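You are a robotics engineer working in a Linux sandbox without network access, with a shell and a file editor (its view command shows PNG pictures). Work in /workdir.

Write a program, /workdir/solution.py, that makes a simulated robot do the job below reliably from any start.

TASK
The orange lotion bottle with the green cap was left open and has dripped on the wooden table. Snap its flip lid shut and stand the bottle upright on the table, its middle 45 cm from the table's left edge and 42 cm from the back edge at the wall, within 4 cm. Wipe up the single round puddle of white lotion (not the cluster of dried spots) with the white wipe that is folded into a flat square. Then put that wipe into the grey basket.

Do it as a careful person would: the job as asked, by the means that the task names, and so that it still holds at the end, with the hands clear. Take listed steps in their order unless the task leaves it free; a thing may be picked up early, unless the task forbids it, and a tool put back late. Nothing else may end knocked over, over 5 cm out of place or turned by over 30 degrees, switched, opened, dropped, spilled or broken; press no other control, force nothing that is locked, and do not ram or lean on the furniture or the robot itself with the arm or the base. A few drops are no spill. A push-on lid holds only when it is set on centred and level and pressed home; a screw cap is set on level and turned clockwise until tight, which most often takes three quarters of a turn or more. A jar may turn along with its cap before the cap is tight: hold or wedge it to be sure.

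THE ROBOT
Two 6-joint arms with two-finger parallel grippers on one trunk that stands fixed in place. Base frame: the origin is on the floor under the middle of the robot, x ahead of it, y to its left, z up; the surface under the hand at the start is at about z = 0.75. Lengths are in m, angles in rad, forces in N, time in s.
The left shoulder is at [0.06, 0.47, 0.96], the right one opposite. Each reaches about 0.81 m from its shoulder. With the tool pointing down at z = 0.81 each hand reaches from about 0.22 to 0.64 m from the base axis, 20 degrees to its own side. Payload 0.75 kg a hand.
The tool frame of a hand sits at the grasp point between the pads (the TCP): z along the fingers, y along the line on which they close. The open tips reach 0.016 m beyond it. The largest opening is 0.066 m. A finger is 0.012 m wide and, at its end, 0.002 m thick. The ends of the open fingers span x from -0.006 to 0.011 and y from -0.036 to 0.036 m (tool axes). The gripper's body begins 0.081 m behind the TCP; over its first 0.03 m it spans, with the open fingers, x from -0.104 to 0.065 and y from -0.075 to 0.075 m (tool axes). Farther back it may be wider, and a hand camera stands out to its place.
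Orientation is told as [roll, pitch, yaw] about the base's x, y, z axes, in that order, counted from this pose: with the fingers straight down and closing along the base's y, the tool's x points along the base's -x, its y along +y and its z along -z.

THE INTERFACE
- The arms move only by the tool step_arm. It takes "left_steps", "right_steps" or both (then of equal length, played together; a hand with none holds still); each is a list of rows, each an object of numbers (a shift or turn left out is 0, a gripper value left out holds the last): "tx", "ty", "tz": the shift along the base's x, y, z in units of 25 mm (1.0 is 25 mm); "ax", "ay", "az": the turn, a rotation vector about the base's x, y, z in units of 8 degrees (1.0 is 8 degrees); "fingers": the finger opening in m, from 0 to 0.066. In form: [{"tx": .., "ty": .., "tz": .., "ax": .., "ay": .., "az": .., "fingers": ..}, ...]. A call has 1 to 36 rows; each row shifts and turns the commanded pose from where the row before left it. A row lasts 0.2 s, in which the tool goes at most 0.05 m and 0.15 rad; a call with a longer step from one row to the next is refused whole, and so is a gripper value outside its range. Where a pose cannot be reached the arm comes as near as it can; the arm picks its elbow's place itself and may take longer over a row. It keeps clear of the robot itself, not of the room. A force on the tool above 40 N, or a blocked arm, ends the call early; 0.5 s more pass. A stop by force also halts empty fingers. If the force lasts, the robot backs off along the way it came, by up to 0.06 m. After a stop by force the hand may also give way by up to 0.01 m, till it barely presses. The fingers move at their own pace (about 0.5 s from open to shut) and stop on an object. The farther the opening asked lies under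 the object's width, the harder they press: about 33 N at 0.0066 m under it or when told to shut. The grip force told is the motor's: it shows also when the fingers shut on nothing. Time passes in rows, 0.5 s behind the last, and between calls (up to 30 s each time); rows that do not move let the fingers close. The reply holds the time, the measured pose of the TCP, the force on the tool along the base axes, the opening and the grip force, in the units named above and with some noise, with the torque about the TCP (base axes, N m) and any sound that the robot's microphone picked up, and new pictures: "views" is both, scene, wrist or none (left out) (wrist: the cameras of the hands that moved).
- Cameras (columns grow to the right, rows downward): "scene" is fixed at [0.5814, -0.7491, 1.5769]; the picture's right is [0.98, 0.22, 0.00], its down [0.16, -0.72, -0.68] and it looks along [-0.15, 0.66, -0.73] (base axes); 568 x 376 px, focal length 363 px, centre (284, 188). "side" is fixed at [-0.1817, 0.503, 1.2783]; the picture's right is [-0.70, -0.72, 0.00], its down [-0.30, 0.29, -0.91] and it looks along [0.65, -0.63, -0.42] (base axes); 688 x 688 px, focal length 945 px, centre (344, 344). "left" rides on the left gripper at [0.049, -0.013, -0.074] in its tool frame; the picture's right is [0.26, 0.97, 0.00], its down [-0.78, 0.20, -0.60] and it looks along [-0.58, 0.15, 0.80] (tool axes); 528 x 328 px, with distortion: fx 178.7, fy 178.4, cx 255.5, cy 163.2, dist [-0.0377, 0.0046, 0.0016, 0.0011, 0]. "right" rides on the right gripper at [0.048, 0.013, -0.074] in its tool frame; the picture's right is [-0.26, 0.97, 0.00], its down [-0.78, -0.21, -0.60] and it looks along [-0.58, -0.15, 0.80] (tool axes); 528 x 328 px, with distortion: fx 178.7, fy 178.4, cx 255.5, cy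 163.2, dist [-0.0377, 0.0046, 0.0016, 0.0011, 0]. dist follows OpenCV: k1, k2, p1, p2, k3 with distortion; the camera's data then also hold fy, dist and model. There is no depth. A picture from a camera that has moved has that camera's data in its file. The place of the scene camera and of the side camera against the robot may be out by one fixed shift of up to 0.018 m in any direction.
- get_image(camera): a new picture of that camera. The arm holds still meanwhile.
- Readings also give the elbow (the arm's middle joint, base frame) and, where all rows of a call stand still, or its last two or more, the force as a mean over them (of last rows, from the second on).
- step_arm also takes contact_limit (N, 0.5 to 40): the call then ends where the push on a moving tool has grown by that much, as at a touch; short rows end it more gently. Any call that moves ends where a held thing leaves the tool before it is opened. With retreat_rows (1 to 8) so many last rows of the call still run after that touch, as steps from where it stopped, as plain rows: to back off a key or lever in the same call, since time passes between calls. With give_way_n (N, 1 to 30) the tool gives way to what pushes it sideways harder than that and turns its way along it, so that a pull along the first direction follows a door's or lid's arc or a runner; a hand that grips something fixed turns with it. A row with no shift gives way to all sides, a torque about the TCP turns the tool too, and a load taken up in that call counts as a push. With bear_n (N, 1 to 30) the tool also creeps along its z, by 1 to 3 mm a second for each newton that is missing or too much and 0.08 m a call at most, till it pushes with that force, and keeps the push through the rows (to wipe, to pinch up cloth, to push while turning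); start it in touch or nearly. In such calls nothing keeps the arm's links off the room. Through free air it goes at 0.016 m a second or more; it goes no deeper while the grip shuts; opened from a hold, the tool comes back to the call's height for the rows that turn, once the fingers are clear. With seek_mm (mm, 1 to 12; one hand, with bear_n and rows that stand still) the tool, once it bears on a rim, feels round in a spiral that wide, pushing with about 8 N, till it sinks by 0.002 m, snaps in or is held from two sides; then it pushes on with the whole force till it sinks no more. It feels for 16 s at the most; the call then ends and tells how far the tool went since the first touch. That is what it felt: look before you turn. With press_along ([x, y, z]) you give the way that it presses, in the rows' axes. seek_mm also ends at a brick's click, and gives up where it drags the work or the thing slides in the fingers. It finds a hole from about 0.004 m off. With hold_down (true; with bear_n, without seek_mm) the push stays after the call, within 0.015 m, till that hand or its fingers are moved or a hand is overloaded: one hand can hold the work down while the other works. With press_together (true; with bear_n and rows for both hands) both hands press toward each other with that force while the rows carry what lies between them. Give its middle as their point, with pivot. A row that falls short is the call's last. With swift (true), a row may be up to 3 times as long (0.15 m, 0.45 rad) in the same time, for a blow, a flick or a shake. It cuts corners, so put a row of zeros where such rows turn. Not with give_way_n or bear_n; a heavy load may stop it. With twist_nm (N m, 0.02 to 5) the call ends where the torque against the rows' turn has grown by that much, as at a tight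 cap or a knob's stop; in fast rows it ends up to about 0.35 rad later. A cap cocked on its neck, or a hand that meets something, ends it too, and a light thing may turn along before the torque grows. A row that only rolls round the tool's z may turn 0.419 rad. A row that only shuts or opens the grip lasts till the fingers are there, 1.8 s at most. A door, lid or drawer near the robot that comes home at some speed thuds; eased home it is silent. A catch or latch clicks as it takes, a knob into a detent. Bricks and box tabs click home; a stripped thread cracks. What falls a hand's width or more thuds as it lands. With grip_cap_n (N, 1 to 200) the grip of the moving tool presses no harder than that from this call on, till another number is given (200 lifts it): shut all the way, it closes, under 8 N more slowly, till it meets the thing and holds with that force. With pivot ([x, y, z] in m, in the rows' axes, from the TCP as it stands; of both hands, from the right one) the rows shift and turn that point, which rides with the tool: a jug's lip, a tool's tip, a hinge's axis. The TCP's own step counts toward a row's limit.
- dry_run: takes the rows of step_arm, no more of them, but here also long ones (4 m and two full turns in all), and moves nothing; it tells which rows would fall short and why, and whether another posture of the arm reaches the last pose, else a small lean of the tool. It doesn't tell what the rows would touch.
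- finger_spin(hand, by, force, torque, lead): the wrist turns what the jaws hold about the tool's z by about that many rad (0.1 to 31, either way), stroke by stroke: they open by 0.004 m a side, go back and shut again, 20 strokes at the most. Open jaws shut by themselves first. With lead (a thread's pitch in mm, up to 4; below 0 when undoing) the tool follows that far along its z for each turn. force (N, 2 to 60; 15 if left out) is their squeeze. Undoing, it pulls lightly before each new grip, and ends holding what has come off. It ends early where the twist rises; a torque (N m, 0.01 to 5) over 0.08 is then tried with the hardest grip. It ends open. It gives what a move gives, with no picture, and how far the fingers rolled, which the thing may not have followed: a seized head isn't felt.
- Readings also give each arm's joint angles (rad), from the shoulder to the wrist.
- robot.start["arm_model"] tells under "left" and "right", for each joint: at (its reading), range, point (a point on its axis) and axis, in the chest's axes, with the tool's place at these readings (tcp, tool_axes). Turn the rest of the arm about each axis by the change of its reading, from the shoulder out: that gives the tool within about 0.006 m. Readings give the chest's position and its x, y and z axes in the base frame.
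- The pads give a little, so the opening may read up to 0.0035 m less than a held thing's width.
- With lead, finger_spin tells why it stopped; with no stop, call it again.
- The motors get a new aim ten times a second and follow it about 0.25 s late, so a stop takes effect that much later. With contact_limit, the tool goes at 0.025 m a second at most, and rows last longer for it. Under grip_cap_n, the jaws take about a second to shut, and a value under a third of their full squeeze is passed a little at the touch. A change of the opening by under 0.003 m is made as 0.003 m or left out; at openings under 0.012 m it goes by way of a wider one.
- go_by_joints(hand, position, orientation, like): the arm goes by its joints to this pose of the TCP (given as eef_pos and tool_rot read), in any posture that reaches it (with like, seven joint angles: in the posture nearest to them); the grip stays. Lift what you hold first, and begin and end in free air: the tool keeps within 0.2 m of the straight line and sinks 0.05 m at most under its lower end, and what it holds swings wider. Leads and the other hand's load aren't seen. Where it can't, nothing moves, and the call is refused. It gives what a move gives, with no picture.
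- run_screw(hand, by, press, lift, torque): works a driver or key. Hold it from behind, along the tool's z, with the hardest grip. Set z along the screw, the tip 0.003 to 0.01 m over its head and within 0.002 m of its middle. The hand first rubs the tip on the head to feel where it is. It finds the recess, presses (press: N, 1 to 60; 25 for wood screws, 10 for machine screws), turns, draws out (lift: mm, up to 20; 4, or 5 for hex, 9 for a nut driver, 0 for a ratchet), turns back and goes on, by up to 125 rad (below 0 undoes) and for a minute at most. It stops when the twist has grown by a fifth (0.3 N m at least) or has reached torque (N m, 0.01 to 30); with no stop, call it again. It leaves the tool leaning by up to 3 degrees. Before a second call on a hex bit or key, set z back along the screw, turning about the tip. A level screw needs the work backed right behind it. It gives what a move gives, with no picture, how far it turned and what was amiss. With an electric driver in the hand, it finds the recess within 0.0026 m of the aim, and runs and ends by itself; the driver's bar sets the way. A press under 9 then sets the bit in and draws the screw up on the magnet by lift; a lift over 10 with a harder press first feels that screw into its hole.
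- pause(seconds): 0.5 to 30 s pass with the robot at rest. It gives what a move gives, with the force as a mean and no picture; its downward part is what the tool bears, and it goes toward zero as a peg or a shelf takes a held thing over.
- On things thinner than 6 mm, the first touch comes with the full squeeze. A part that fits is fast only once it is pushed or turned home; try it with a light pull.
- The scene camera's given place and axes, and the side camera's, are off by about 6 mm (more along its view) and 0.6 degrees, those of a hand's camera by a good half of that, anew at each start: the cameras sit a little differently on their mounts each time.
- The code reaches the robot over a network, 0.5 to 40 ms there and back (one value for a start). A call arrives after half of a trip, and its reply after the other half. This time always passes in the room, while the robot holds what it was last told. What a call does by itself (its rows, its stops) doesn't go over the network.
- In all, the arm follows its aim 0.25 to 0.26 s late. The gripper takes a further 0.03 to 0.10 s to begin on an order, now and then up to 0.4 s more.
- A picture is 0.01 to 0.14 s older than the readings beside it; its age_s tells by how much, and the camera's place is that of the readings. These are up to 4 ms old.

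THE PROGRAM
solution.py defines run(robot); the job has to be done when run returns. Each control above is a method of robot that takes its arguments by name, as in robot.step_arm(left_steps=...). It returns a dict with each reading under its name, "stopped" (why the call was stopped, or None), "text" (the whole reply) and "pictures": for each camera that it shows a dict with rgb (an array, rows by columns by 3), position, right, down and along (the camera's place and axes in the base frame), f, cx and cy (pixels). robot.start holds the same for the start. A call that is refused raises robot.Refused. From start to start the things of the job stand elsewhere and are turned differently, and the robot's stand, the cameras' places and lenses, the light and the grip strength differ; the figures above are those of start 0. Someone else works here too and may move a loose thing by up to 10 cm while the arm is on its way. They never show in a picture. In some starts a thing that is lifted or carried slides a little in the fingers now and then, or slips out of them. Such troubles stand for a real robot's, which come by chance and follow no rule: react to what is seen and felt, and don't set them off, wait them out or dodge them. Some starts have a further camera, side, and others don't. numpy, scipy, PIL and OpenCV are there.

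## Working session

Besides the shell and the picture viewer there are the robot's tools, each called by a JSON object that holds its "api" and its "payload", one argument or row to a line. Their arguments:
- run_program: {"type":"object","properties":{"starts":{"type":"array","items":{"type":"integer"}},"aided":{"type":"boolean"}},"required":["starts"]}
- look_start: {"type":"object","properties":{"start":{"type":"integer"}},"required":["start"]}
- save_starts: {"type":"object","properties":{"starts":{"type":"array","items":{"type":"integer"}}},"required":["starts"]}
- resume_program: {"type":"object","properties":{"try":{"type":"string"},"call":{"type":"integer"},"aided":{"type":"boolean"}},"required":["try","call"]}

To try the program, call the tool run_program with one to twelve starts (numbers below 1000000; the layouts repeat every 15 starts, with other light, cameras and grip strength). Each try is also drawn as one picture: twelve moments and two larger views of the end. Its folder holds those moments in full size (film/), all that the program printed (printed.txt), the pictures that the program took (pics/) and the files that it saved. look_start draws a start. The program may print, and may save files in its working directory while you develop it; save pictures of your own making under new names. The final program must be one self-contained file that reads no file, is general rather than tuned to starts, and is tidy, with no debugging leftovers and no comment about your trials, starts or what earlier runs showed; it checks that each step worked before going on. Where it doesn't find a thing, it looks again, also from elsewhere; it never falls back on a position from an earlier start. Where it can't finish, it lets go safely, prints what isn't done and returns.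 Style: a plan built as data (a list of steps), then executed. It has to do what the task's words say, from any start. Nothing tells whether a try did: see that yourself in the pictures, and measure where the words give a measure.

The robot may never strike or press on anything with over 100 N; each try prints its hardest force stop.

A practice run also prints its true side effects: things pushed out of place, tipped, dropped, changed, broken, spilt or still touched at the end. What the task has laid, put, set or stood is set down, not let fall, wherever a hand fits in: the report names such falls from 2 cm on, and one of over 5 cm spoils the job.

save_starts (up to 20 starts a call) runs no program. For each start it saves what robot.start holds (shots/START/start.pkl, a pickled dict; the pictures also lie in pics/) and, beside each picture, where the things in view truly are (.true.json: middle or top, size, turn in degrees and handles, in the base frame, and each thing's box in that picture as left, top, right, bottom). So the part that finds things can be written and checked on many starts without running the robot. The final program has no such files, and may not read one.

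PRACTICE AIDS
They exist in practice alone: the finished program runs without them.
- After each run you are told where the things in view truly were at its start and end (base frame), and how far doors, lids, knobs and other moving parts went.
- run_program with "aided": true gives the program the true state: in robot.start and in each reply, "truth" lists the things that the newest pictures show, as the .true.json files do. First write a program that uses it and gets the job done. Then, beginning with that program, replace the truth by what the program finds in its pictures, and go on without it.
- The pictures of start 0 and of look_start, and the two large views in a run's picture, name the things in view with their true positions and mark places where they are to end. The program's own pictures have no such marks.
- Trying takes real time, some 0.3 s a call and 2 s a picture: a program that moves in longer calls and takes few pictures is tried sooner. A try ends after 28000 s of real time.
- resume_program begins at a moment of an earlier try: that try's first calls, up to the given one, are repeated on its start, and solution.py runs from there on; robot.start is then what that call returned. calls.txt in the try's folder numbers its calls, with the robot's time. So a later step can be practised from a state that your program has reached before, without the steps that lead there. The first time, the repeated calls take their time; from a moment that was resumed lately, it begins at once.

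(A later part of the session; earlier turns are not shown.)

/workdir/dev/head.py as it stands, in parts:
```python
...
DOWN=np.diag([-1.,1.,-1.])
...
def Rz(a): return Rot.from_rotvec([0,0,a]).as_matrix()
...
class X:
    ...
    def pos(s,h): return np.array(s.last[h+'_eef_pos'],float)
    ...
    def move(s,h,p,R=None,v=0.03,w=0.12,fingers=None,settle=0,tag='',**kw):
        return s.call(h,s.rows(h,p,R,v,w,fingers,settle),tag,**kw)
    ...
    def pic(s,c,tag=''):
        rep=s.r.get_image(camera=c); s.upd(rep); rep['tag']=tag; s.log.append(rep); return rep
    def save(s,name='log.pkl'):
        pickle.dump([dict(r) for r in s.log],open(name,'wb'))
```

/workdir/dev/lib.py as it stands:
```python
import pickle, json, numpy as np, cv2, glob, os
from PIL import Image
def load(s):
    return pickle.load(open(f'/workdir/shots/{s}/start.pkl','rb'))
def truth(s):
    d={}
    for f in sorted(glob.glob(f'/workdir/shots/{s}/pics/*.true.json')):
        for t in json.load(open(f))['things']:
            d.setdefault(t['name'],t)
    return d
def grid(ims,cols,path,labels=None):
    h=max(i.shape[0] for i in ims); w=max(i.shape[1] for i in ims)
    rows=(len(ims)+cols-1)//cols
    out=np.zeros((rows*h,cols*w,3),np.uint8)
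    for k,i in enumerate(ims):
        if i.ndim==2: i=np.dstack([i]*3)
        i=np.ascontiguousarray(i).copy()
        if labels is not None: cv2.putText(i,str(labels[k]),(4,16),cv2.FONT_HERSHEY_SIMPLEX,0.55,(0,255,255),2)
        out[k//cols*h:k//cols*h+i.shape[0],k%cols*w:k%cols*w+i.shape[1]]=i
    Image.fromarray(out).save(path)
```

```bash
cd /workdir; ls runs/002_start0 runs/002_start0/pics | head -60; head -90 runs/002_start0/printed.txt | cut -c1-250
```

```text
runs/002_start0:
calls.txt
film
film.png
log.pkl
pics
printed.txt
solution.py

runs/002_start0/pics:
000_left.json
000_left.png
000_right.json
000_right.png
000_scene.json
000_scene.png
000_side.json
000_side.png
001_right.json
001_right.png
002_left.json
002_left.png
003_left.json
003_left.png
004_left.json
004_left.png
006_left.json
006_left.png
007_left.json
007_left.png
008_left.json
008_left.png
009_left.json
009_left.png
038_left.json
038_left.png
039_left.json
039_left.png
039_scene.json
039_scene.png
056_side.json
056_side.png
057_left.json
057_left.png
058_left.json
058_left.png
dict_keys(['stopped', 'text', 'time_s', 'left_eef_pos', 'left_tool_rot', 'left_ft_force', 'left_moment', 'left_gripper_width', 'left_grip_force', 'left_joint angles', 'left_elbow', 'right_eef_pos', 'right_tool_rot', 'right_ft_force', 'right_moment', 
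['Refused', '__class__', '__delattr__', '__dict__', '__dir__', '__doc__', '__eq__', '__firstlineno__', '__format__', '__ge__', '__getattr__', '__getattribute__', '__getstate__', '__gt__', '__hash__', '__init__', '__init_subclass__', '__le__', '__lt__
1  right t=1.8 cmd [ 0.35 -0.25  1.03] err [ 1.3  2.1 -0.5] rot [-0.3  0.6 -0.2] F [13.4, 11.2, 6.6] w 0.066 0.2 stop None {}
time_s: 1.8
left_eef_pos: [0.3481, 0.2312, 1.037]
left_tool_rot: [0.005, 0.01, 0.0]
left_ft_force: [1.1, -1.2, 0.1]
left_moment: [-0.02, -0.12, 0.02]
left_gripper_width: 0.066
left_grip_force: 0.0
left_joint angles: [0.691, 0.059, 0.0, 1.576, 0.003, 1.52, 0.689]
left_elbow: [0.12, 0.4208, 1.256]
right_eef_pos: [0.3513, -0.2479, 1.0295]
right_tool_rot: [-0.005, 0.01, -0.004]
right_ft_force: [13.4, 11.2, 6.6]
right_moment: [-0.33, 0.24, -0.02]
right_gripper_width: 0.066
right_grip_force: 0.2
right_joint angles: [0.649, 0.035, 0.0, 1.632, 0.003, 1.487, 0.651]
right_elbow: [0.1159, -0.428, 1.258]
right joints allow a turn about the tool's z of: [2.269, -3.665]
chest position: [0.0, 0.0001, 0.9602]
chest axes: [[1.0, 0.0, 0.0], [0.0, 1.0, 0.0], [0.0, 0.0, 1.0]]
dict_keys(['stopped', 'text', 'time_s', 'left_eef_pos', 'left_tool_rot', 'left_ft_force', 'left_moment', 'left_gripper_width', 'left_grip_force', 'left_joint angles', 'left_elbow', 'right_eef_pos', 'right_tool_rot', 'right_ft_force', 'right_moment', 
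2  left t=3.2 cmd [0.307 0.165 0.98 ] err [2.6 1.5 6.4] rot [-0.3 -0.3  0.1] F [3.3, -2.0, 7.3] w 0.066 0.1 stop None {}
3  left t=4.3 cmd [0.307 0.165 0.98 ] err [2.2 1.6 4.9] rot [-0.3 -0.4  0.2] F [2.3, -0.5, 5.0] w 0.066 0.1 stop None {}
time_s: 4.3
left_eef_pos: [0.3092, 0.1666, 0.9849]
left_tool_rot: [-0.006, -0.007, 0.003]
left_ft_force: [2.3, -0.5, 5.0]
left_mean force: [2.63, -1.41, 5.95]
left_moment: [0.32, 0.35, 0.01]
left_gripper_width: 0.066
left_grip_force: 0.1
left_joint angles: [0.885, 0.131, 0.0, 1.658, -0.002, 1.344, 0.887]
left_elbow: [0.122, 0.394, 1.25]
right_eef_pos: [0.3505, -0.2499, 1.0289]
right_tool_rot: [-0.005, 0.012, -0.004]
right_ft_force: [12.4, 10.5, 4.0]
right_mean force: [12.68, 10.63, 5.02]
right_moment: [-0.32, 0.23, 0.0]
right_gripper_width: 0.066
right_grip_force: 0.1
right_joint angles: [0.646, 0.03, 0.0, 1.639, 0.003, 1.487, 0.649]
right_elbow: [0.1151, -0.4289, 1.258]
left joints allow a turn about the tool's z of: [3.84, -2.094]
chest position: [0.0, 0.0001, 0.9602]
chest axes: [[1.0, 0.0, 0.0], [0.0, 1.0, 0.0], [0.0, 0.0, 1.0]]
4  left t=5.4 cmd [0.357 0.165 0.98 ] err [-2.3  1.   2.5] rot [-0.1 -0.3  0.1] F [-13.1, 12.8, -6.5] w 0.066 0.1 stop None {}
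5  left t=6.6 cmd [0.357 0.215 0.98 ] err [ 1.9 -0.7 -5.1] rot [0.8 0.7 0.1] F [13.5, -13.3, 2.7] w 0.066 0.0 stop None {}
6  left t=8.1 cmd [0.257 0.215 0.98 ] err [ 0.6  0.7 -3.1] rot [0.7 0.4 0.2] F [10.3, -11.3, 3.7] w 0.066 0.2 stop None {}
7  left t=9.4 cmd [0.307 0.165 0.98 ] err [-3.1  3.9 -0.9] rot [-0.1 -0.3  0.1] F [-10.5, 10.8, -6.3] w 0.066 0.0 stop None {}
8  left t=10.5 cmd [0.307 0.165 0.94 ] err [-0.4  0.   5.8] rot [-0.5 -0.6  0.1] F [1.9, -3.3, 7.2] w 0.066 0.0 stop None {}
9  left t=11.3 cmd [0.308 0.165 0.94 ] err [-1.4  0.2  5.3] rot [-0.4 -0.5  0.1] F [-0.9, -1.0, 5.5] w 0.066 0.0 stop None {}
10  left t=12.0 cmd [0.309 0.165 0.94 ] err [-1.9  0.8  3.5] rot [-0.2 -0.4  0.2] F [-2.5, 2.8, 2.4] w 0.066 0.0 stop None {}
11  left t=12.7 cmd [0.31  0.165 0.94 ] err [-2.7  0.8  3. ] rot [-0.2 -0.4  0.2] F [-8.7, 7.6, -1.9] w 0.066 0.1 stop None {}
12  left t=13.4 cmd [0.311 0.165 0.94 ] err [-2.8  1.4  2.6] rot [-0.1 -0.3  0.2] F [-8.5, 8.9, -1.2] w 0.066 0.0 stop None {}
13  left t=14.1 cmd [0.312 0.165 0.94 ] err [-2.9  2.1  2.4] rot [-0.1 -0.3  0.2] F [-7.1, 8.4, 0.0] w 0.066 0.1 stop None {}
14  left t=14.8 cmd [0.313 0.165 0.94 ] err [-3.3  2.   1.5] rot [-0.1 -0.3  0.2] F [-9.4, 10.5, -3.9] w 0.066 0.0 stop None {}
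15  left t=15.6 cmd [0.314 0.165 0.94 ] err [-2.5  2.3  1.3] rot [-0.1 -0.3  0.2] F [-11.5, 10.8, -4.0] w 0.066 0.0 stop None {}
16  left t=16.3 cmd [0.315 0.165 0.94 ] err [-3.3  2.2  1.4] rot [-0.1 -0.3  0.2] F [-9.9, 10.3, -3.6] w 0.066 0.0 stop None {}
17  left t=17.0 cmd [0.315 0.166 0.94 ] err [-2.2  1.6  1.7] rot [-0.1 -0.3  0.2] F [-8.6, 8.1, -1.4] w 0.066 0.0 stop None {}
18  left t=17.7 cmd [0.315 0.167 0.94 ] err [-1.6  1.1  1.8] rot [-0.1 -0.3  0.2] F [-3.0, 3.1, 1.2] w 0.066 0.0 stop None {}
19  left t=18.4 cmd [0.315 0.168 0.94 ] err [-0.8  1.   1.6] rot [-0.1 -0.3  0.2] F [0.4, -1.6, 1.6] w 0.066 0.0 stop None {}
20  left t=19.1 cmd [0.315 0.169 0.94 ] err [-1.1  0.9  0.7] rot [ 0.  -0.2  0.2] F [4.9, -7.0, 3.8] w 0.066 0.0 stop None {}
21  left t=19.9 cmd [0.315 0.17  0.94 ] err [-1.   0.7  0.2] rot [ 0.1 -0.1  0.2] F [5.0, -7.9, 3.8] w 0.066 0.0 stop None {}
22  left t=20.6 cmd [0.315 0.171 0.94 ] err [-1.  -0.1  0. ] rot [ 0.1 -0.1  0.2] F [5.5, -8.0, 4.1] w 0.066 0.2 stop None {}
23  left t=21.3 cmd [0.315 0.172 0.94 ] err [-0.6 -0.  -0.3] rot [0.2 0.  0.1] F [6.9, -8.6, 3.9] w 0.066 0.1 stop None {}
24  left t=22.0 cmd [0.315 0.173 0.94 ] err [-0.7  0.2 -1.3] rot [0.3 0.1 0.1] F [6.7, -9.5, 4.0] w 0.066 0.1 stop None {}
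25  left t=22.7 cmd [0.315 0.173 0.941] err [-0.9  0.5 -2.6] rot [0.4 0.1 0.2] F [7.2, -9.4, 2.0] w 0.066 0.2 stop None {}
26  left t=23.4 cmd [0.315 0.173 0.942] err [-0.9  0.6 -3.7] rot [0.4 0.1 0.2] F [5.7, -7.7, -1.8] w 0.066 0.1 stop None {}
27  left t=24.2 cmd [0.315 0.173 0.943] err [-0.9  0.7 -4.6] rot [0.4 0.1 0.2] F [3.4, -3.2, -2.1] w 0.066 0.0 stop None {}
28  left t=24.9 cmd [0.315 0.173 0.944] err [-1.1  1.2 -5.4] rot [0.5 0.2 0.2] F [2.1, -2.2, -4.6] w 0.066 0.0 stop None {}
29  left t=25.6 cmd [0.315 0.173 0.945] err [-1.4  1.6 -6.3] rot [0.6 0.3 0.2] F [1.9, -3.1, -5.0] w 0.066 0.1 stop None {}
30  left t=26.3 cmd [0.315 0.173 0.946] err [-1.4  1.6 -7.2] rot [0.6 0.3 0.2] F [1.7, -3.6, -4.6] w 0.066 0.1 stop None {}
31  left t=27.0 cmd [0.315 0.173 0.947] err [-2.   2.2 -8.2] rot [0.8 0.4 0.2] F [0.7, 0.6, -7.0] w 0.066 0.1 stop None {}
32  left t=27.7 cmd [0.315 0.173 0.948] err [-2.   2.3 -9. ] rot [0.8 0.4 0.2] F [-1.6, 3.0, -8.1] w 0.066 0.1 stop None {}
33  left t=29.2 cmd [0.33 0.3  0.95] err [-0.1 -2.4 -0.7] rot [ 0.6  0.6 -0. ] F [11.9, -8.4, 1.6] w 0.0 22.7 stop None {}
34  left t=30.8 cmd [0.33 0.3  0.8 ] err [ 0.4 -0.2  8. ] rot [-0.4 -0.6  0.2] F [2.9, -4.1, 5.5] w 0.0 23.4 stop None {}
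35  left t=31.5 cmd [0.33  0.3   0.796] err [0.6 0.  7.1] rot [-0.4 -0.6  0.2] F [3.4, -3.1, 7.1] w 0.0 23.4 stop None {}
36  left t=32.2 cmd [0.33  0.3   0.792] err [0.6 0.2 7.1] rot [-0.4 -0.6  0.2] F [4.0, -2.6, 6.5] w 0.0 23.0 stop None {}
37  left t=32.9 cmd [0.33  0.3   0.788] err [0.7 0.  6.8] rot [-0.4 -0.6  0.2] F [4.0, -2.3, 6.0] w 0.0 23.2 stop None {}
38  left t=33.6 cmd [0.33  0.3   0.784] err [ 0.9 -0.3  7. ] rot [-0.4 -0.7  0.1] F [3.2, -3.2, 6.6] w 0.0 22.7 stop None {}
39  left t=34.4 cmd [0.33 0.3  0.78] err [ 1.  -0.3  6.5] rot [-0.3 -0.6  0.1] F [2.1, -1.3, 7.1] w 0.0 22.6 stop None {}
40  left t=35.1 cmd [0.33  0.3   0.776] err [ 1.4 -0.4  6.4] rot [-0.4 -0.7  0.1] F [4.0, -2.4, 6.2] w 0.0 23.1 stop None {}
41  left t=35.8 cmd [0.33  0.3   0.772] err [ 1.2 -0.6  6.7] rot [-0.4 -0.7  0.1] F [4.0, -3.2, 6.1] w 0.0 22.8 stop None {}
42  left t=36.5 cmd [0.33  0.3   0.768] err [ 0.7 -0.4  7. ] rot [-0.3 -0.6  0.1] F [2.6, -1.9, 5.7] w 0.0 23.0 stop None {}
43  left t=37.2 cmd [0.33  0.3   0.764] err [0.6 0.  6.5] rot [-0.4 -0.7  0.1] F [3.9, -3.6, 6.4] w 0.0 22.6 stop None {}
44  left t=37.9 cmd [0.33 0.3  0.76] err [ 0.5 -0.1  7.2] rot [-0.4 -0.6 -0. ] F [3.5, -2.4, 6.9] w 0.0 22.3 stop None {}
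45  left t=38.7 cmd [0.33  0.3   0.756] err [ 0.6  0.  11.1] rot [-0.4 -0.7 -0. ] F [1.4, -0.4, 18.5] w 0.0 22.4 stop None {}
```

View /workdir/runs/002_start0/film.png

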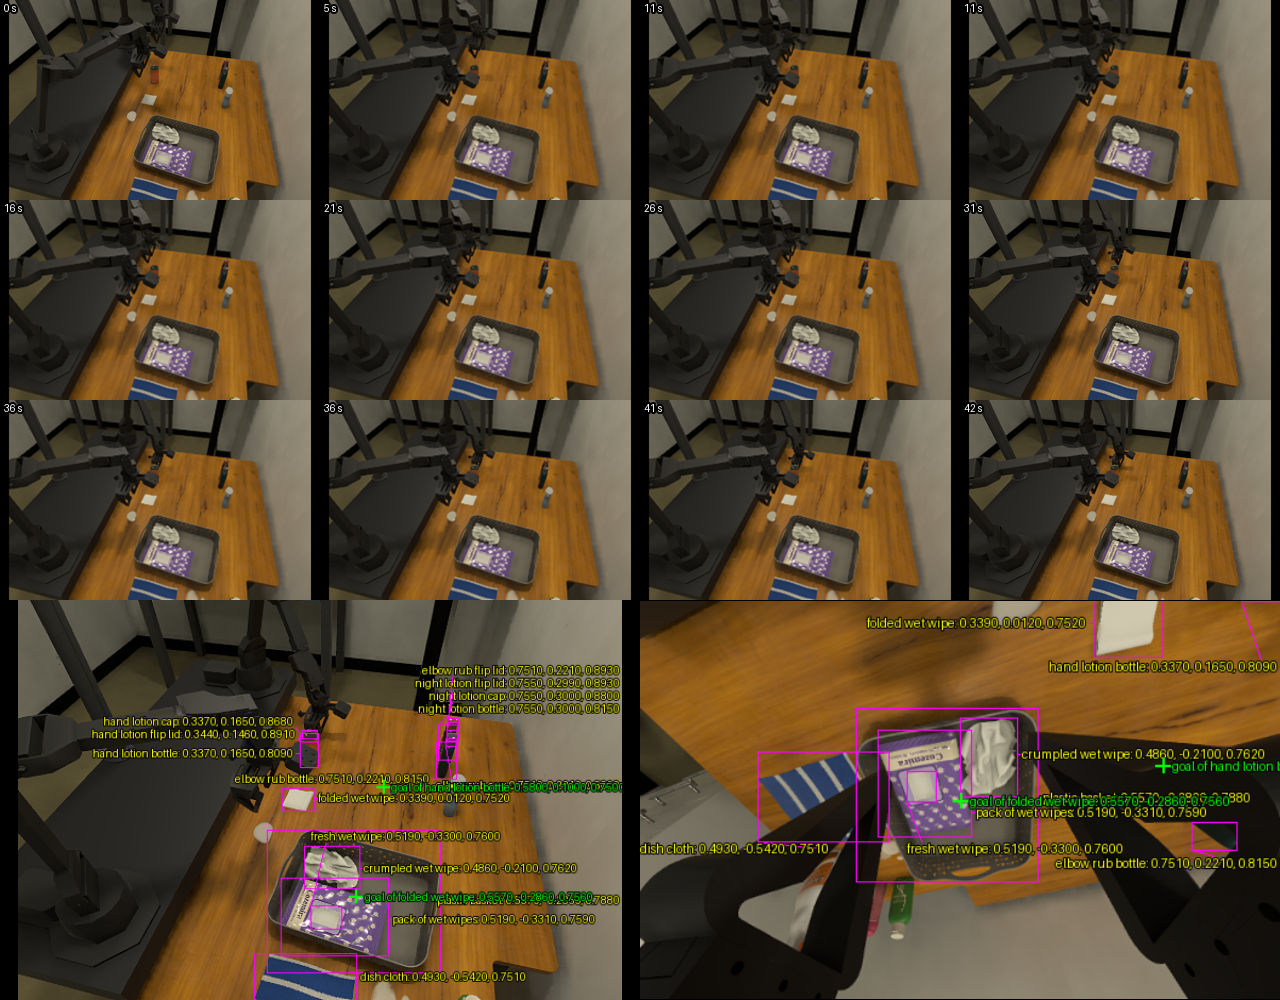

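```bash
cd /workdir/dev; python3 -c "
from lib import *
ims=[];lab=[]
for s in [0,2,4,7,8,9,15,16,18,19]:
    p=load(s)['pictures']['side']
    t={a['name']:a for a in json.load(open(f'../shots/{s}/pics/000_side.true.json'))['things']}
    b=t['hand lotion bottle']['box']; c=((b[0]+b[2])//2,(b[1]+b[3])//2-15); r=int((b[3]-b[1])*0.85)
    im=cv2.getRectSubPix(p['rgb'],(int(r*1.3),2*r),(float(c[0]),float(c[1])))
    ims.append(cv2.resize(im,(364,560),interpolation=cv2.INTER_CUBIC)); lab.append(s)
grid(ims,5,'../view/a.png',lab)
ims=[np.array(Image.open(f'../runs/002_start0/pics/{n}_left.png'))[:,:,:3] for n in ['002','004','006','007','008','009','038','039','057']]
grid(ims,3,'../view/b.png')
"
```

```text
(no output)
```

View /workdir/view/a.png

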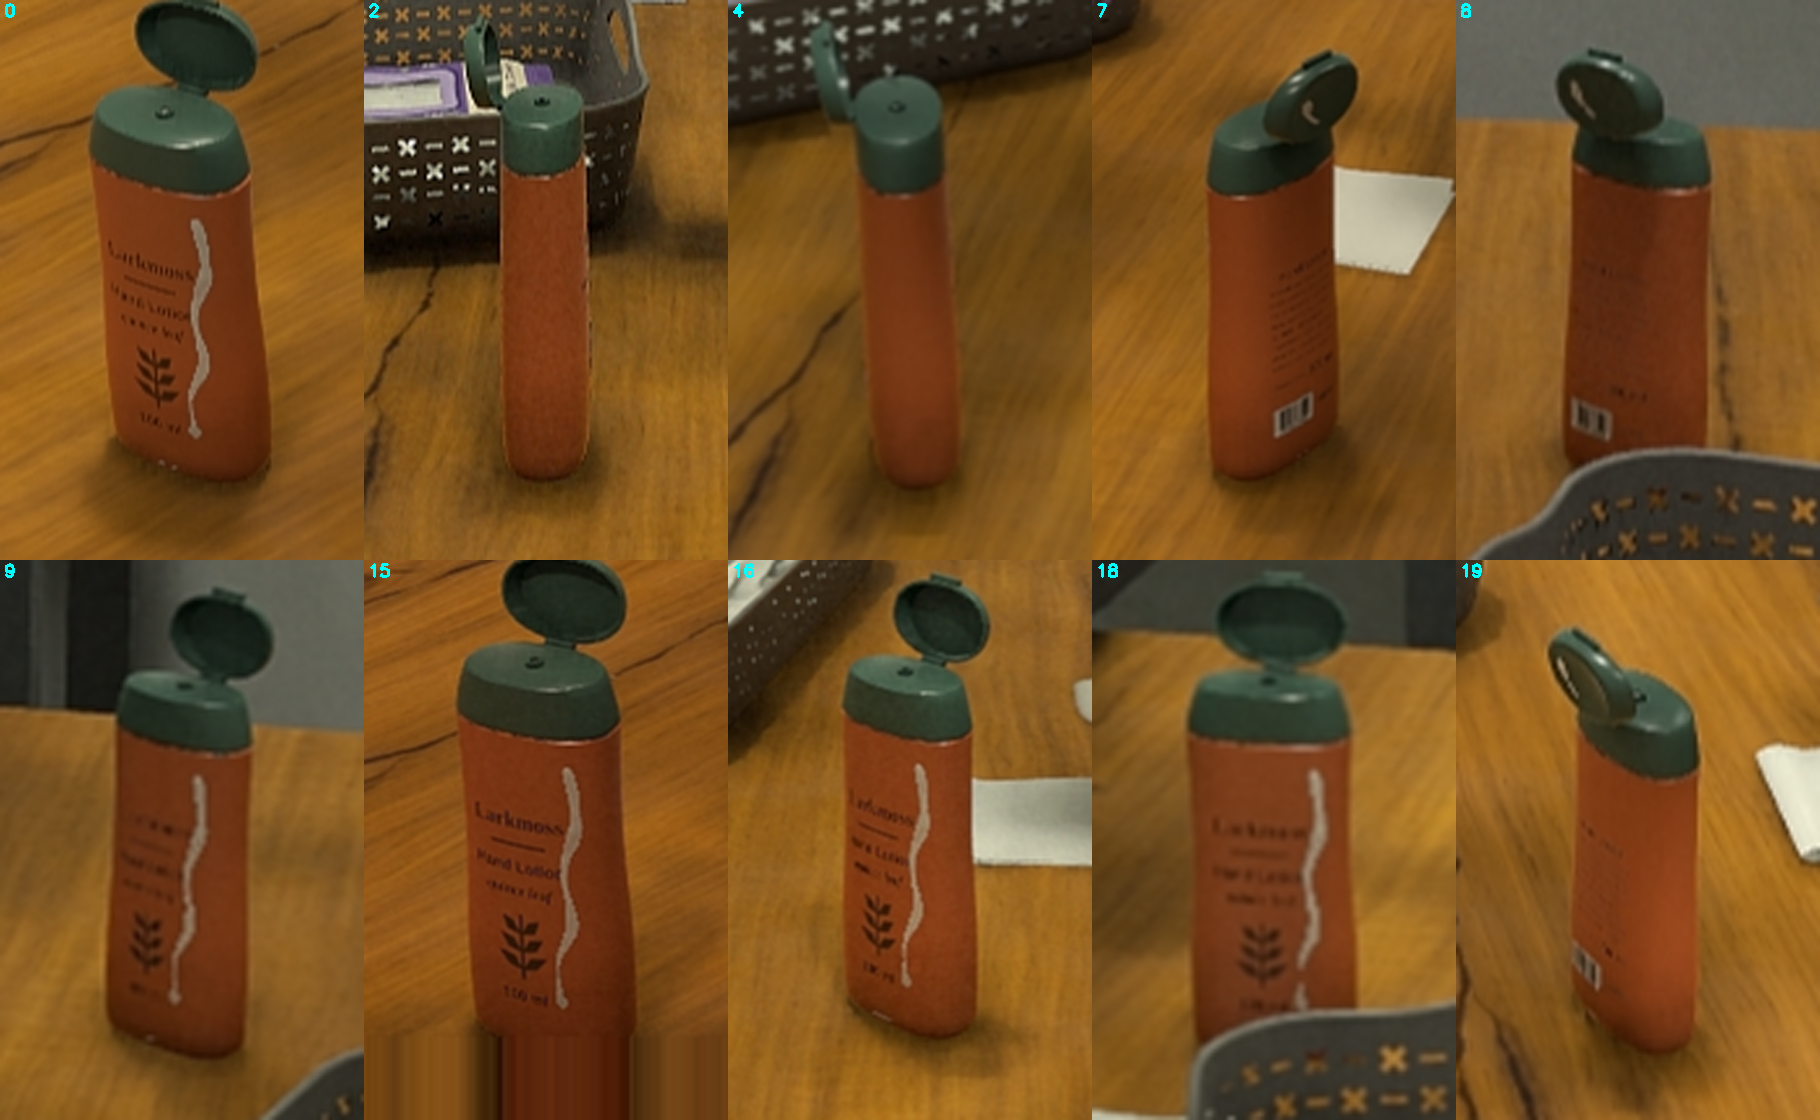

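View /workdir/view/b.png

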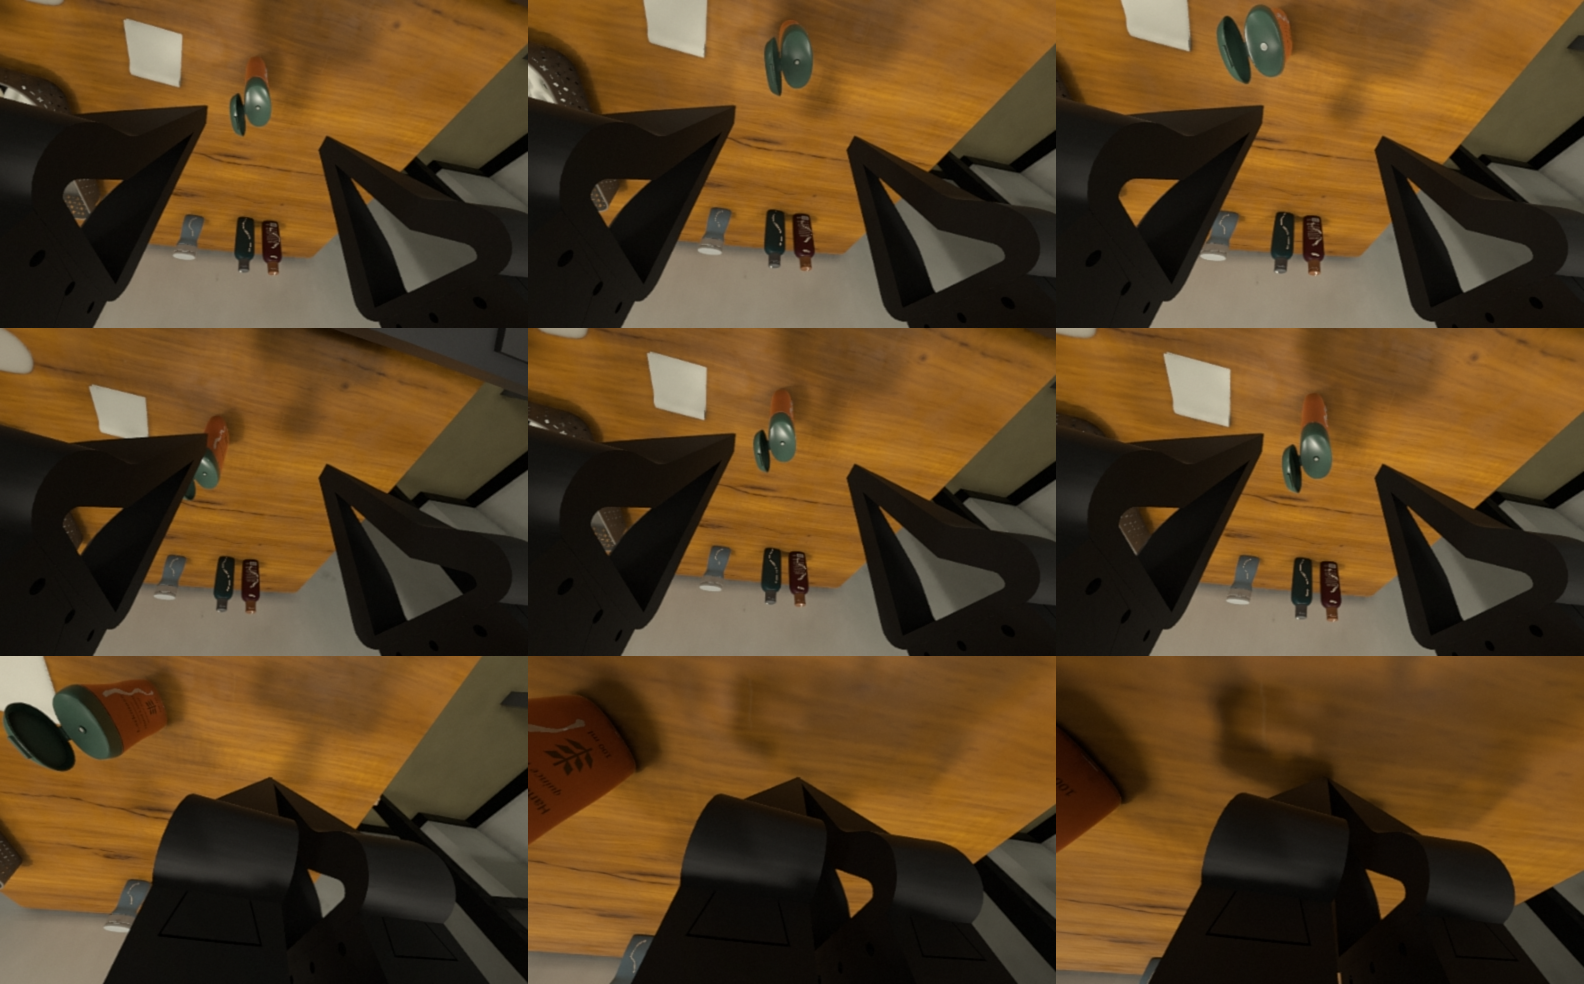

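```bash
cd /workdir; cat > dev/e2.py <<'EOF'
def show(x):
    l=x.truth['hand lotion flip lid']; b=x.truth['hand lotion bottle']
    print('     lid',l['now'],l['pivot'],'bottle',b['centre'],b['yaw'],b['tilt'], [t for t in x.last['text'].split('\n') if 'sound' in t or 'click' in t or 'heard' in t])
def run(robot):
    x=X(robot)
    b=np.array(x.truth['hand lotion bottle']['centre']); pv=np.array(x.truth['hand lotion flip lid']['pivot'])
    back=pv-b; back[2]=0; back/=np.linalg.norm(back)
    Z=np.array([0,0,1.])
    x.move('right',[0.35,-0.25,1.03],DOWN)
    yaw=np.arctan2(back[1],back[0])-np.pi/2
    yaw=(yaw+np.pi/2+0.6)%np.pi-np.pi/2-0.6
    R=Rz(yaw)@DOWN
    x.move('left',pv+back*0.03+Z*0.09,R,fingers=0.0,views='wrist')
    tgt=pv+back*0.03+Z*(0.022+0.017)
    x.move('left',tgt+Z*0.0,R,v=0.01)
    off=x.cmd['left'][0]-x.pos('left')
    x.move('left',tgt+off,R,v=0.01); x.pic('side'); show(x)
    for k in range(12):
        x.move('left',x.cmd['left'][0]-back*0.004); x.pic('side'); show(x)
    for k in range(10):
        r=x.move('left',x.cmd['left'][0]-Z*0.003); x.pic('side'); show(x)
        if r['left_ft_force'][2]>25: break
    print(r['text'])
    x.move('left',x.cmd['left'][0]+Z*0.06,v=0.01,views='wrist'); x.pic('side'); show(x)
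    x.save()
EOF
cat dev/head.py dev/e2.py > solution.py
```

```text
(no output)
```

{"api": "run_program", "payload": {
  "starts": [2],
  "aided": true
}}

```text
start 2: the program ran to its end; ended at 26 s after 51 calls; force stops 2, the hardest at 40 N; side effects: none; picture: runs/003_start2/film.png
truly, at the start (base frame, m): hand lotion flip lid middle [0.47, 0.085, 0.891], turned to 100.0 degrees (shut 0.0, open 150.0); hand lotion bottle middle [0.45, 0.085, 0.809], turned -90.0 degrees; wooden table top [0.498, -0.13, 0.75], turned -90.0 degrees; folded wet wipe middle [0.339, -0.038, 0.752], its own corners [[0.306, 0.0, 0.75], [0.305, 0.0, 0.75], [0.306, -0.001, 0.751], [0.307, 0.0, 0.751]], 27% lying open; plastic basket middle [0.602, -0.202, 0.788], turned -82.0 degrees; hand lotion cap middle [0.45, 0.085, 0.868], turned -90.0 degrees; crumpled wet wipe middle [0.514, -0.147, 0.762], its own corners [[0.443, -0.118, 0.779], [0.486, -0.188, 0.753], [0.558, -0.195, 0.771], [0.533, -0.1, 0.753]], 54% lying open; fresh wet wipe middle [0.576, -0.254, 0.76], its own corners [[0.499, -0.246, 0.76], [0.504, -0.283, 0.76], [0.653, -0.261, 0.76], [0.647, -0.224, 0.76]], 66% lying open; pack of wet wipes middle [0.576, -0.255, 0.759]; elbow rub flip lid middle [0.751, 0.171, 0.893], turned to -0.0 degrees (shut 0.0, open 150.0); elbow rub cap middle [0.751, 0.171, 0.88], turned -94.0 degrees
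truly, at the end (base frame, m): hand lotion flip lid middle [0.473, 0.085, 0.883], turned to 150.0 degrees (shut 0.0, open 150.0); hand lotion bottle middle [0.447, 0.085, 0.81], turned -90.0 degrees; wooden table top [0.498, -0.13, 0.75], turned -90.0 degrees; folded wet wipe middle [0.339, -0.038, 0.752], its own corners [[0.306, 0.0, 0.75], [0.305, 0.0, 0.75], [0.306, -0.001, 0.751], [0.307, 0.0, 0.751]], 27% lying open; plastic basket middle [0.602, -0.202, 0.788], turned -82.0 degrees; hand lotion cap middle [0.445, 0.085, 0.869], turned -90.0 degrees; crumpled wet wipe middle [0.514, -0.147, 0.762], its own corners [[0.443, -0.118, 0.779], [0.486, -0.188, 0.753], [0.558, -0.195, 0.771], [0.533, -0.1, 0.753]], 54% lying open; elbow rub flip lid middle [0.751, 0.171, 0.893], turned to -0.0 degrees (shut 0.0, open 150.0); elbow rub cap middle [0.751, 0.171, 0.88], turned -94.0 degrees; elbow rub bottle middle [0.751, 0.171, 0.815], turned -94.0 degrees; foot talc flip lid middle [0.774, 0.016, 0.862], turned to -0.0 degrees (shut 0.0, open 150.0); foot talc cap middle [0.774, 0.016, 0.849], turned -93.0 degrees; night lotion flip lid middle [0.755, 0.249, 0.893], turned to -0.0 degrees (shut 0.0, open 150.0); night lotion cap middle [0.755, 0.25, 0.88], turned -86.0 degrees; fresh wet wipe middle [0.576, -0.254, 0.76], its own corners [[0.499, -0.246, 0.76], [0.504, -0.283, 0.76], [0.653, -0.261, 0.76], [0.647, -0.224, 0.76]], 66% lying open; pack of wet wipes middle [0.576, -0.255, 0.759]
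truly, parts that move: hand lotion flip lid turns from 0 (shut) to 150 (open) degrees: 100 at the start, 100 to 150 on the way, 150 at the end; elbow rub flip lid turns from 0 (shut) to 150 (open) degrees: -0 at the start, -0 to -0 on the way, -0 at the end; foot talc flip lid turns from 0 (shut) to 150 (open) degrees: -0 at the start, -0 to -0 on the way, -0 at the end; night lotion flip lid turns from 0 (shut) to 150 (open) degrees: -0 at the start, -0 to -0 on the way, -0 at the end
, 0.81] -90.0 6 []
36  left t=20.1 cmd [0.4662 0.0776 0.9194] err [-16.9  10.  -26.6] rot [2.2 3.4 9. ] F [21.7, -20.2, 10.7] w 0.0 0.2 stop None {}
     lid 150.0 [0.451, 0.083, 0.879] bottle [0.444, 0.084, 0.81] -90.0 6 []
38  left t=20.9 cmd [0.4662 0.0776 0.9164] err [-16.2   9.7 -23.7] rot [1.8 3.1 9. ] F [21.3, -18.5, 12.6] w 0.0 0.4 stop None {}
     lid 150.0 [0.452, 0.083, 0.879] bottle [0.444, 0.084, 0.81] -90.0 6 []
40  left t=21.6 cmd [0.4662 0.0776 0.9134] err [-15.9  10.  -20.8] rot [1.6 2.9 9. ] F [21.6, -18.6, 14.6] w 0.0 0.3 stop None {}
     lid 150.0 [0.452, 0.083, 0.879] bottle [0.444, 0.084, 0.81] -90.0 6 []
42  left t=22.4 cmd [0.4662 0.0776 0.9104] err [-14.9  10.3 -17.8] rot [1.4 2.7 9.1] F [20.8, -17.2, 15.7] w 0.0 0.0 stop None {}
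     lid 150.0 [0.453, 0.083, 0.879] bottle [0.445, 0.084, 0.81] -90.0 5 []
44  left t=23.1 cmd [0.4662 0.0776 0.9074] err [-13.7  10.4 -15. ] rot [1.1 2.4 9.2] F [20.5, -17.6, 17.5] w 0.0002 0.2 stop None {}
     lid 150.0 [0.454, 0.083, 0.879] bottle [0.445, 0.084, 0.81] -90.0 4 []
46  left t=23.9 cmd [0.4662 0.0776 0.9044] err [-13.3  10.1 -12.1] rot [1.  2.3 9.3] F [16.3, -11.5, 17.5] w 0.0002 0.0 stop None {}
     lid 150.0 [0.455, 0.083, 0.878] bottle [0.445, 0.084, 0.81] -90.0 4 []
48  left t=24.6 cmd [0.4662 0.0776 0.9014] err [-12.3  10.1  -9.2] rot [0.8 2.  9.3] F [19.6, -14.9, 20.3] w 0.0002 0.7 stop None {}
     lid 150.0 [0.456, 0.083, 0.878] bottle [0.446, 0.084, 0.81] -89.0 4 []
time_s: 24.6
left_eef_pos: [0.4539, 0.0877, 0.8922]
left_tool_rot: [-0.033, 0.016, -1.408]
left_ft_force: [19.6, -14.9, 20.3]
left_moment: [0.2, 0.28, -0.01]
left_gripper_width: 0.0002
left_grip_force: 0.7
left_joint angles: [0.764, 0.805, 0.0, 0.876, 0.016, 1.494, -0.646]
left_elbow: [0.2459, 0.2922, 1.125]
right_eef_pos: [0.3508, -0.2495, 1.027]
right_tool_rot: [-0.009, 0.021, -0.005]
right_ft_force: [-0.7, 0.6, 0.6]
right_moment: [-0.05, 0.01, 0.0]
right_gripper_width: 0.066
right_grip_force: 0.2
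right_joint angles: [0.646, 0.038, 0.0, 1.635, 0.007, 1.489, 0.648]
right_elbow: [0.117, -0.4269, 1.2582]
left joints allow a turn about the tool's z of: [2.269, -3.665]
chest position: [-0.0002, -0.0001, 0.96]
chest axes: [[1.0, 0.0, 0.0002], [0.0, 1.0, 0.0], [-0.0002, 0.0, 1.0]]
stops so far: 2, the hardest at 40 N
50  left t=26.4 cmd [0.4662 0.0776 0.9614] err [-18.8  11.3 -27.8] rot [2.4 3.7 8.9] F [-21.5, 21.4, -7.7] w 0.0 0.0 stop None {}
     lid 150.0 [0.458, 0.085, 0.878] bottle [0.447, 0.085, 0.81] -90.0 2 []
```

```bash
cd /workdir; head -40 runs/003_start2/printed.txt | cut -c1-290
```

```text
1  right t=1.6 cmd [ 0.35 -0.25  1.03] err [ 0.8  2.6 -2.5] rot [-0.6  1.1  0. ] F [13.9, 11.0, 5.1] w 0.066 0.1 stop None {}
2  left t=4.7 cmd [0.494 0.085 0.967] err [-18.6   5.5   4.7] rot [0.1 1.7 9.4] F [-8.3, 6.9, 0.0] w 0.0 19.6 stop None {}
3  left t=6.4 cmd [0.494 0.085 0.916] err [-20.2   7.4 -15.4] rot [1.6 3.2 9.4] F [29.0, -26.7, 2.0] w 0.0 20.0 stop None {}
4  left t=7.5 cmd [0.5142 0.0776 0.9314] err [-25.2   7.9   2. ] rot [0.  1.7 9.3] F [-9.4, 7.9, 0.4] w 0.0 19.9 stop None {}
     lid 149.5 [0.475, 0.085, 0.876] bottle [0.455, 0.085, 0.81] -90.0 5 []
6  left t=8.3 cmd [0.5102 0.0776 0.9314] err [-24.3  10.4 -21.6] rot [1.9 3.4 9.4] F [22.7, -20.3, -0.5] w 0.0 20.0 stop None {}
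     lid 149.5 [0.46, 0.085, 0.878] bottle [0.448, 0.085, 0.81] -90.0 2 []
8  left t=9.0 cmd [0.5062 0.0776 0.9314] err [-24.   10.2 -20. ] rot [1.6 3.2 9.3] F [28.6, -25.0, 3.0] w 0.0 19.5 stop None {}
     lid 149.5 [0.466, 0.085, 0.877] bottle [0.451, 0.085, 0.81] -90.0 0 []
10  left t=10.2 cmd [0.5022 0.0776 0.9314] err [-23.4   9.5 -20.7] rot [1.6 3.1 9.1] F [17.6, -16.3, 4.7] w 0.0 0.1 stop stopped in row 1 (left hand): the force on the tool passed its limit at 40 N (the readings are from after the stop); the commanded pose is now the measured one {}
     lid 149.5 [0.465, 0.085, 0.877] bottle [0.45, 0.085, 0.809] -90.0 0 []
12  left t=11.0 cmd [0.4982 0.0776 0.9314] err [-23.2  10.3 -32.7] rot [2.6 4.  9. ] F [29.0, -26.7, 2.3] w 0.0 0.0 stop None {}
     lid 150.0 [0.465, 0.085, 0.877] bottle [0.45, 0.085, 0.809] -90.0 0 []
14  left t=11.6 cmd [0.4942 0.0776 0.9314] err [-19.   10.4 -32.9] rot [2.6 3.9 9. ] F [13.3, -12.5, 3.8] w 0.0 0.1 stop stopped in row 1 (left hand): the force on the tool passed its limit at 40 N (the readings are from after the stop); the commanded pose is now the measured one {}
     lid 150.0 [0.465, 0.085, 0.877] bottle [0.45, 0.085, 0.81] -90.0 0 []
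16  left t=12.3 cmd [0.4902 0.0776 0.9314] err [-18.9  11.7 -40.5] rot [3.1 4.4 8.9] F [27.6, -24.3, 4.6] w 0.0 0.0 stop None {}
     lid 150.0 [0.473, 0.085, 0.877] bottle [0.454, 0.085, 0.81] -90.0 4 []
18  left t=13.1 cmd [0.4862 0.0776 0.9314] err [-18.8  11.5 -40.5] rot [3.1 4.3 8.9] F [28.2, -24.7, 5.2] w 0.0 0.2 stop None {}
     lid 150.0 [0.469, 0.085, 0.877] bottle [0.452, 0.085, 0.81] -90.0 2 []
20  left t=13.8 cmd [0.4822 0.0776 0.9314] err [-19.   11.2 -40.2] rot [3.1 4.3 8.9] F [26.8, -25.0, 4.4] w 0.0 0.1 stop None {}
     lid 150.0 [0.465, 0.085, 0.877] bottle [0.45, 0.085, 0.809] -90.0 0 []
22  left t=14.7 cmd [0.4782 0.0776 0.9314] err [-17.8  11.5 -39.7] rot [3.  4.3 9. ] F [19.7, -16.7, 1.9] w 0.0 0.1 stop None {}
     lid 150.0 [0.462, 0.085, 0.877] bottle [0.449, 0.085, 0.81] -90.0 1 []
24  left t=15.6 cmd [0.4742 0.0776 0.9314] err [-17.7  11.5 -39.3] rot [3.1 4.3 9. ] F [25.3, -22.5, 4.6] w 0.0 0.0 stop None {}
     lid 150.0 [0.458, 0.086, 0.878] bottle [0.447, 0.085, 0.81] -90.0 3 []
26  left t=16.4 cmd [0.4702 0.0776 0.9314] err [-17.2  11.5 -38.9] rot [3.1 4.3 9. ] F [24.9, -22.6, 4.0] w 0.0 0.2 stop None {}
     lid 150.0 [0.454, 0.085, 0.879] bottle [0.445, 0.085, 0.81] -90.0 5 []
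28  left t=17.1 cmd [0.4662 0.0776 0.9314] err [-18.1  11.6 -38.5] rot [3.1 4.3 8.9] F [24.0, -22.0, 5.8] w 0.0 0.3 stop None {}
     lid 150.0 [0.449, 0.085, 0.879] bottle [0.443, 0.085, 0.81] -90.0 7 []
30  left t=17.9 cmd [0.4662 0.0776 0.9284] err [-18.   10.8 -35.5] rot [2.8 4.  9. ] F [23.6, -21.1, 6.4] w 0.0 0.0 stop None {}
     lid 150.0 [0.45, 0.085, 0.879] bottle [0.443, 0.085, 0.81] -90.0 7 []
32  left t=18.6 cmd [0.4662 0.0776 0.9254] err [-17.7  10.5 -32.5] rot [2.6 3.8 9. ] F [22.9, -21.5, 7.8] w 0.0 0.1 stop None {}
     lid 150.0 [0.45, 0.084, 0.879] bottle [0.443, 0.085, 0.81] -90.0 6 []
34  left t=19.4 cmd [0.4662 0.0776 0.9224] err [-17.5  10.4 -29.5] rot [2.3 3.6 8.9] F [21.6, -20.7, 10.4] w 0.0 0.4 stop None {}
     lid 150.0 [0.45, 0.084, 0.879] bottle [0.443, 0.085, 0.81] -90.0 6 []
36  left t=20.1 cmd [0.4662 0.0776 0.9194] err [-16.9  10.  -26.6] rot [2.2 3.4 9. ] F [21.7, -20.2, 10.7] w 0.0 0.2 stop None {}
     lid 150.0 [0.451, 0.083, 0.879] bottle [0.444, 0.084, 0.81] -90.0 6 []
38  left t=20.9 cmd [0.4662 0.0776 0.9164] err [-16.2   9.7 -23.7] rot [1.8 3.1 9. ] F [21.3, -18.5, 12.6] w 0.0 0.4 stop None {}
     lid 150.0 [0.452, 0.083, 0.879] bottle [0.444, 0.084, 0.81] -90.0 6 []
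40  left t=21.6 cmd [0.4662 0.0776 0.9134] err [-15.9  10.  -20.8] rot [1.6 2.9 9. ] F [21.6, -18.6, 14.6] w 0.0 0.3 stop None {}
```

```bash
cd /workdir; python3 -c "
import pickle
L=pickle.load(open('runs/003_start2/log.pkl','rb'))
for i in (2,3,4,10): print(L[i]['text']); print([k for k in L[i].keys()]); print()
"; cat runs/003_start2/calls.txt | head -20
```

```text
time_s: 4.7
left_eef_pos: [0.4754, 0.0905, 0.9717]
left_tool_rot: [-0.03, 0.005, -1.407]
left_ft_force: [-8.3, 6.9, 0.0]
left_moment: [-0.19, -0.14, 0.01]
left_gripper_width: 0.0
left_grip_force: 19.6
left_joint angles: [0.733, 0.995, 0.0, 0.244, 0.021, 1.927, -0.668]
left_elbow: [0.271, 0.2801, 1.0739]
left hand out of reach, approached as far as the arm can: row 13 (row 13: the arm is stretched; short by 0.007 m and 0.052 rad)
right_eef_pos: [0.351, -0.2488, 1.027]
right_tool_rot: [-0.01, 0.019, -0.002]
right_ft_force: [12.0, 9.8, 4.1]
right_moment: [-0.29, 0.22, -0.02]
right_gripper_width: 0.066
right_grip_force: 0.0
right_joint angles: [0.648, 0.04, 0.0, 1.634, 0.005, 1.491, 0.648]
right_elbow: [0.1171, -0.427, 1.257]
left joints allow a turn about the tool's z of: [2.269, -3.665]
chest position: [-0.0, -0.0001, 0.96]
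chest axes: [[1.0, 0.0, 0.0], [0.0, 1.0, 0.0], [0.0, 0.0, 1.0]]
['stopped', 'text', 'time_s', 'left_eef_pos', 'left_tool_rot', 'left_ft_force', 'left_moment', 'left_gripper_width', 'left_grip_force', 'left_joint angles', 'left_elbow', 'left hand out of reach, approached as far as the arm can', 'right_eef_pos', 'right_tool_rot', 'right_ft_force', 'right_moment', 'right_gripper_width', 'right_grip_force', 'right_joint angles', 'right_elbow', "left joints allow a turn about the tool's z of", 'chest position', 'chest axes', 'truth', 'pictures', 'tag', 'cmd']

time_s: 6.4
left_eef_pos: [0.4738, 0.0924, 0.9006]
left_tool_rot: [-0.054, 0.033, -1.407]
left_ft_force: [29.0, -26.7, 2.0]
left_moment: [0.19, 0.3, 0.09]
left_gripper_width: 0.0
left_grip_force: 20.0
left_joint angles: [0.733, 0.901, 0.0, 0.668, 0.021, 1.632, -0.674]
left_elbow: [0.262, 0.288, 1.1001]
right_eef_pos: [0.3509, -0.249, 1.027]
right_tool_rot: [-0.01, 0.019, -0.002]
right_ft_force: [11.6, 8.3, 3.3]
right_moment: [-0.26, 0.25, -0.05]
right_gripper_width: 0.066
right_grip_force: 0.2
right_joint angles: [0.648, 0.038, 0.0, 1.634, 0.005, 1.491, 0.648]
right_elbow: [0.1171, -0.427, 1.257]
left joints allow a turn about the tool's z of: [2.269, -3.665]
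chest position: [-0.0, -0.0001, 0.96]
chest axes: [[1.0, 0.0, 0.0], [0.0, 1.0, 0.0], [0.0, 0.0, 1.0]]
['stopped', 'text', 'time_s', 'left_eef_pos', 'left_tool_rot', 'left_ft_force', 'left_moment', 'left_gripper_width', 'left_grip_force', 'left_joint angles', 'left_elbow', 'right_eef_pos', 'right_tool_rot', 'right_ft_force', 'right_moment', 'right_gripper_width', 'right_grip_force', 'right_joint angles', 'right_elbow', "left joints allow a turn about the tool's z of", 'chest position', 'chest axes', 'truth', 'pictures', 'tag', 'cmd']

time_s: 7.5
left_eef_pos: [0.489, 0.0855, 0.9334]
left_tool_rot: [-0.03, 0.003, -1.409]
left_ft_force: [-9.4, 7.9, 0.4]
left_moment: [-0.19, -0.24, 0.04]
left_gripper_width: 0.0
left_grip_force: 19.9
left_joint angles: [0.724, 1.058, 0.0, 0.25, 0.019, 1.855, -0.679]
left_elbow: [0.278, 0.2771, 1.055]
left hand out of reach, approached as far as the arm can: row 3 (row 3: the arm is stretched; short by 0.006 m and 0.0 rad)
right_eef_pos: [0.3508, -0.2491, 1.0271]
right_tool_rot: [-0.009, 0.019, -0.002]
right_ft_force: [10.4, 8.1, 2.7]
right_moment: [-0.24, 0.25, -0.01]
right_gripper_width: 0.066
right_grip_force: 0.1
right_joint angles: [0.648, 0.038, 0.0, 1.635, 0.005, 1.491, 0.648]
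right_elbow: [0.1171, -0.427, 1.257]
left joints allow a turn about the tool's z of: [2.269, -3.665]
chest position: [-0.0, -0.0001, 0.96]
chest axes: [[1.0, 0.0, 0.0], [0.0, 1.0, 0.0], [0.0, 0.0, 1.0]]
['stopped', 'text', 'time_s', 'left_eef_pos', 'left_tool_rot', 'left_ft_force', 'left_moment', 'left_gripper_width', 'left_grip_force', 'left_joint angles', 'left_elbow', 'left hand out of reach, approached as far as the arm can', 'right_eef_pos', 'right_tool_rot', 'right_ft_force', 'right_moment', 'right_gripper_width', 'right_grip_force', 'right_joint angles', 'right_elbow', "left joints allow a turn about the tool's z of", 'chest position', 'chest axes', 'truth', 'pictures', 'tag', 'cmd']

time_s: 10.2
left_eef_pos: [0.4788, 0.0871, 0.9107]
left_tool_rot: [-0.052, 0.033, -1.412]
left_ft_force: [17.6, -16.3, 4.7]
left_moment: [0.16, 0.33, 0.01]
left_gripper_width: 0.0
left_grip_force: 0.1
left_joint angles: [0.735, 0.965, 0.0, 0.51, 0.019, 1.726, -0.675]
left_elbow: [0.2679, 0.2819, 1.0819]
right_eef_pos: [0.3506, -0.2492, 1.0272]
right_tool_rot: [-0.012, 0.017, -0.002]
right_ft_force: [1.6, 1.2, 1.5]
right_moment: [-0.04, 0.21, 0.04]
right_gripper_width: 0.066
right_grip_force: 0.0
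right_joint angles: [0.649, 0.038, 0.0, 1.635, 0.002, 1.491, 0.651]
right_elbow: [0.1158, -0.4271, 1.2579]
left joints allow a turn about the tool's z of: [2.269, -3.665]
chest position: [-0.0, -0.0001, 0.96]
chest axes: [[1.0, 0.0, 0.0], [0.0, 1.0, 0.0], [0.0, 0.0, 1.0]]
stops so far: 1, the hardest at 40 N
stopped in row 1 (left hand): the force on the tool passed its limit at 40 N (the readings are from after the stop); the commanded pose is now the measured one
['stopped', 'text', 'time_s', 'left_eef_pos', 'left_tool_rot', 'left_ft_force', 'left_moment', 'left_gripper_width', 'left_grip_force', 'left_joint angles', 'left_elbow', 'right_eef_pos', 'right_tool_rot', 'right_ft_force', 'right_moment', 'right_gripper_width', 'right_grip_force', 'right_joint angles', 'right_elbow', "left joints allow a turn about the tool's z of", 'chest position', 'chest axes', 'stops so far', 'stopped in row 1 (left hand)', 'truth', 'pictures', 'tag', 'cmd']

1 1.6 s step_arm
2 4.7 s step_arm
3 6.4 s step_arm
4 7.5 s step_arm
5 7.5 s get_image
6 8.3 s step_arm
7 8.3 s get_image
8 9.0 s step_arm
9 9.0 s get_image
10 10.2 s step_arm
11 10.3 s get_image
12 11.0 s step_arm
13 11.0 s get_image
14 11.6 s step_arm
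15 11.6 s get_image
16 12.3 s step_arm
17 12.3 s get_image
18 13.1 s step_arm
19 13.1 s get_image
20 13.8 s step_arm
```

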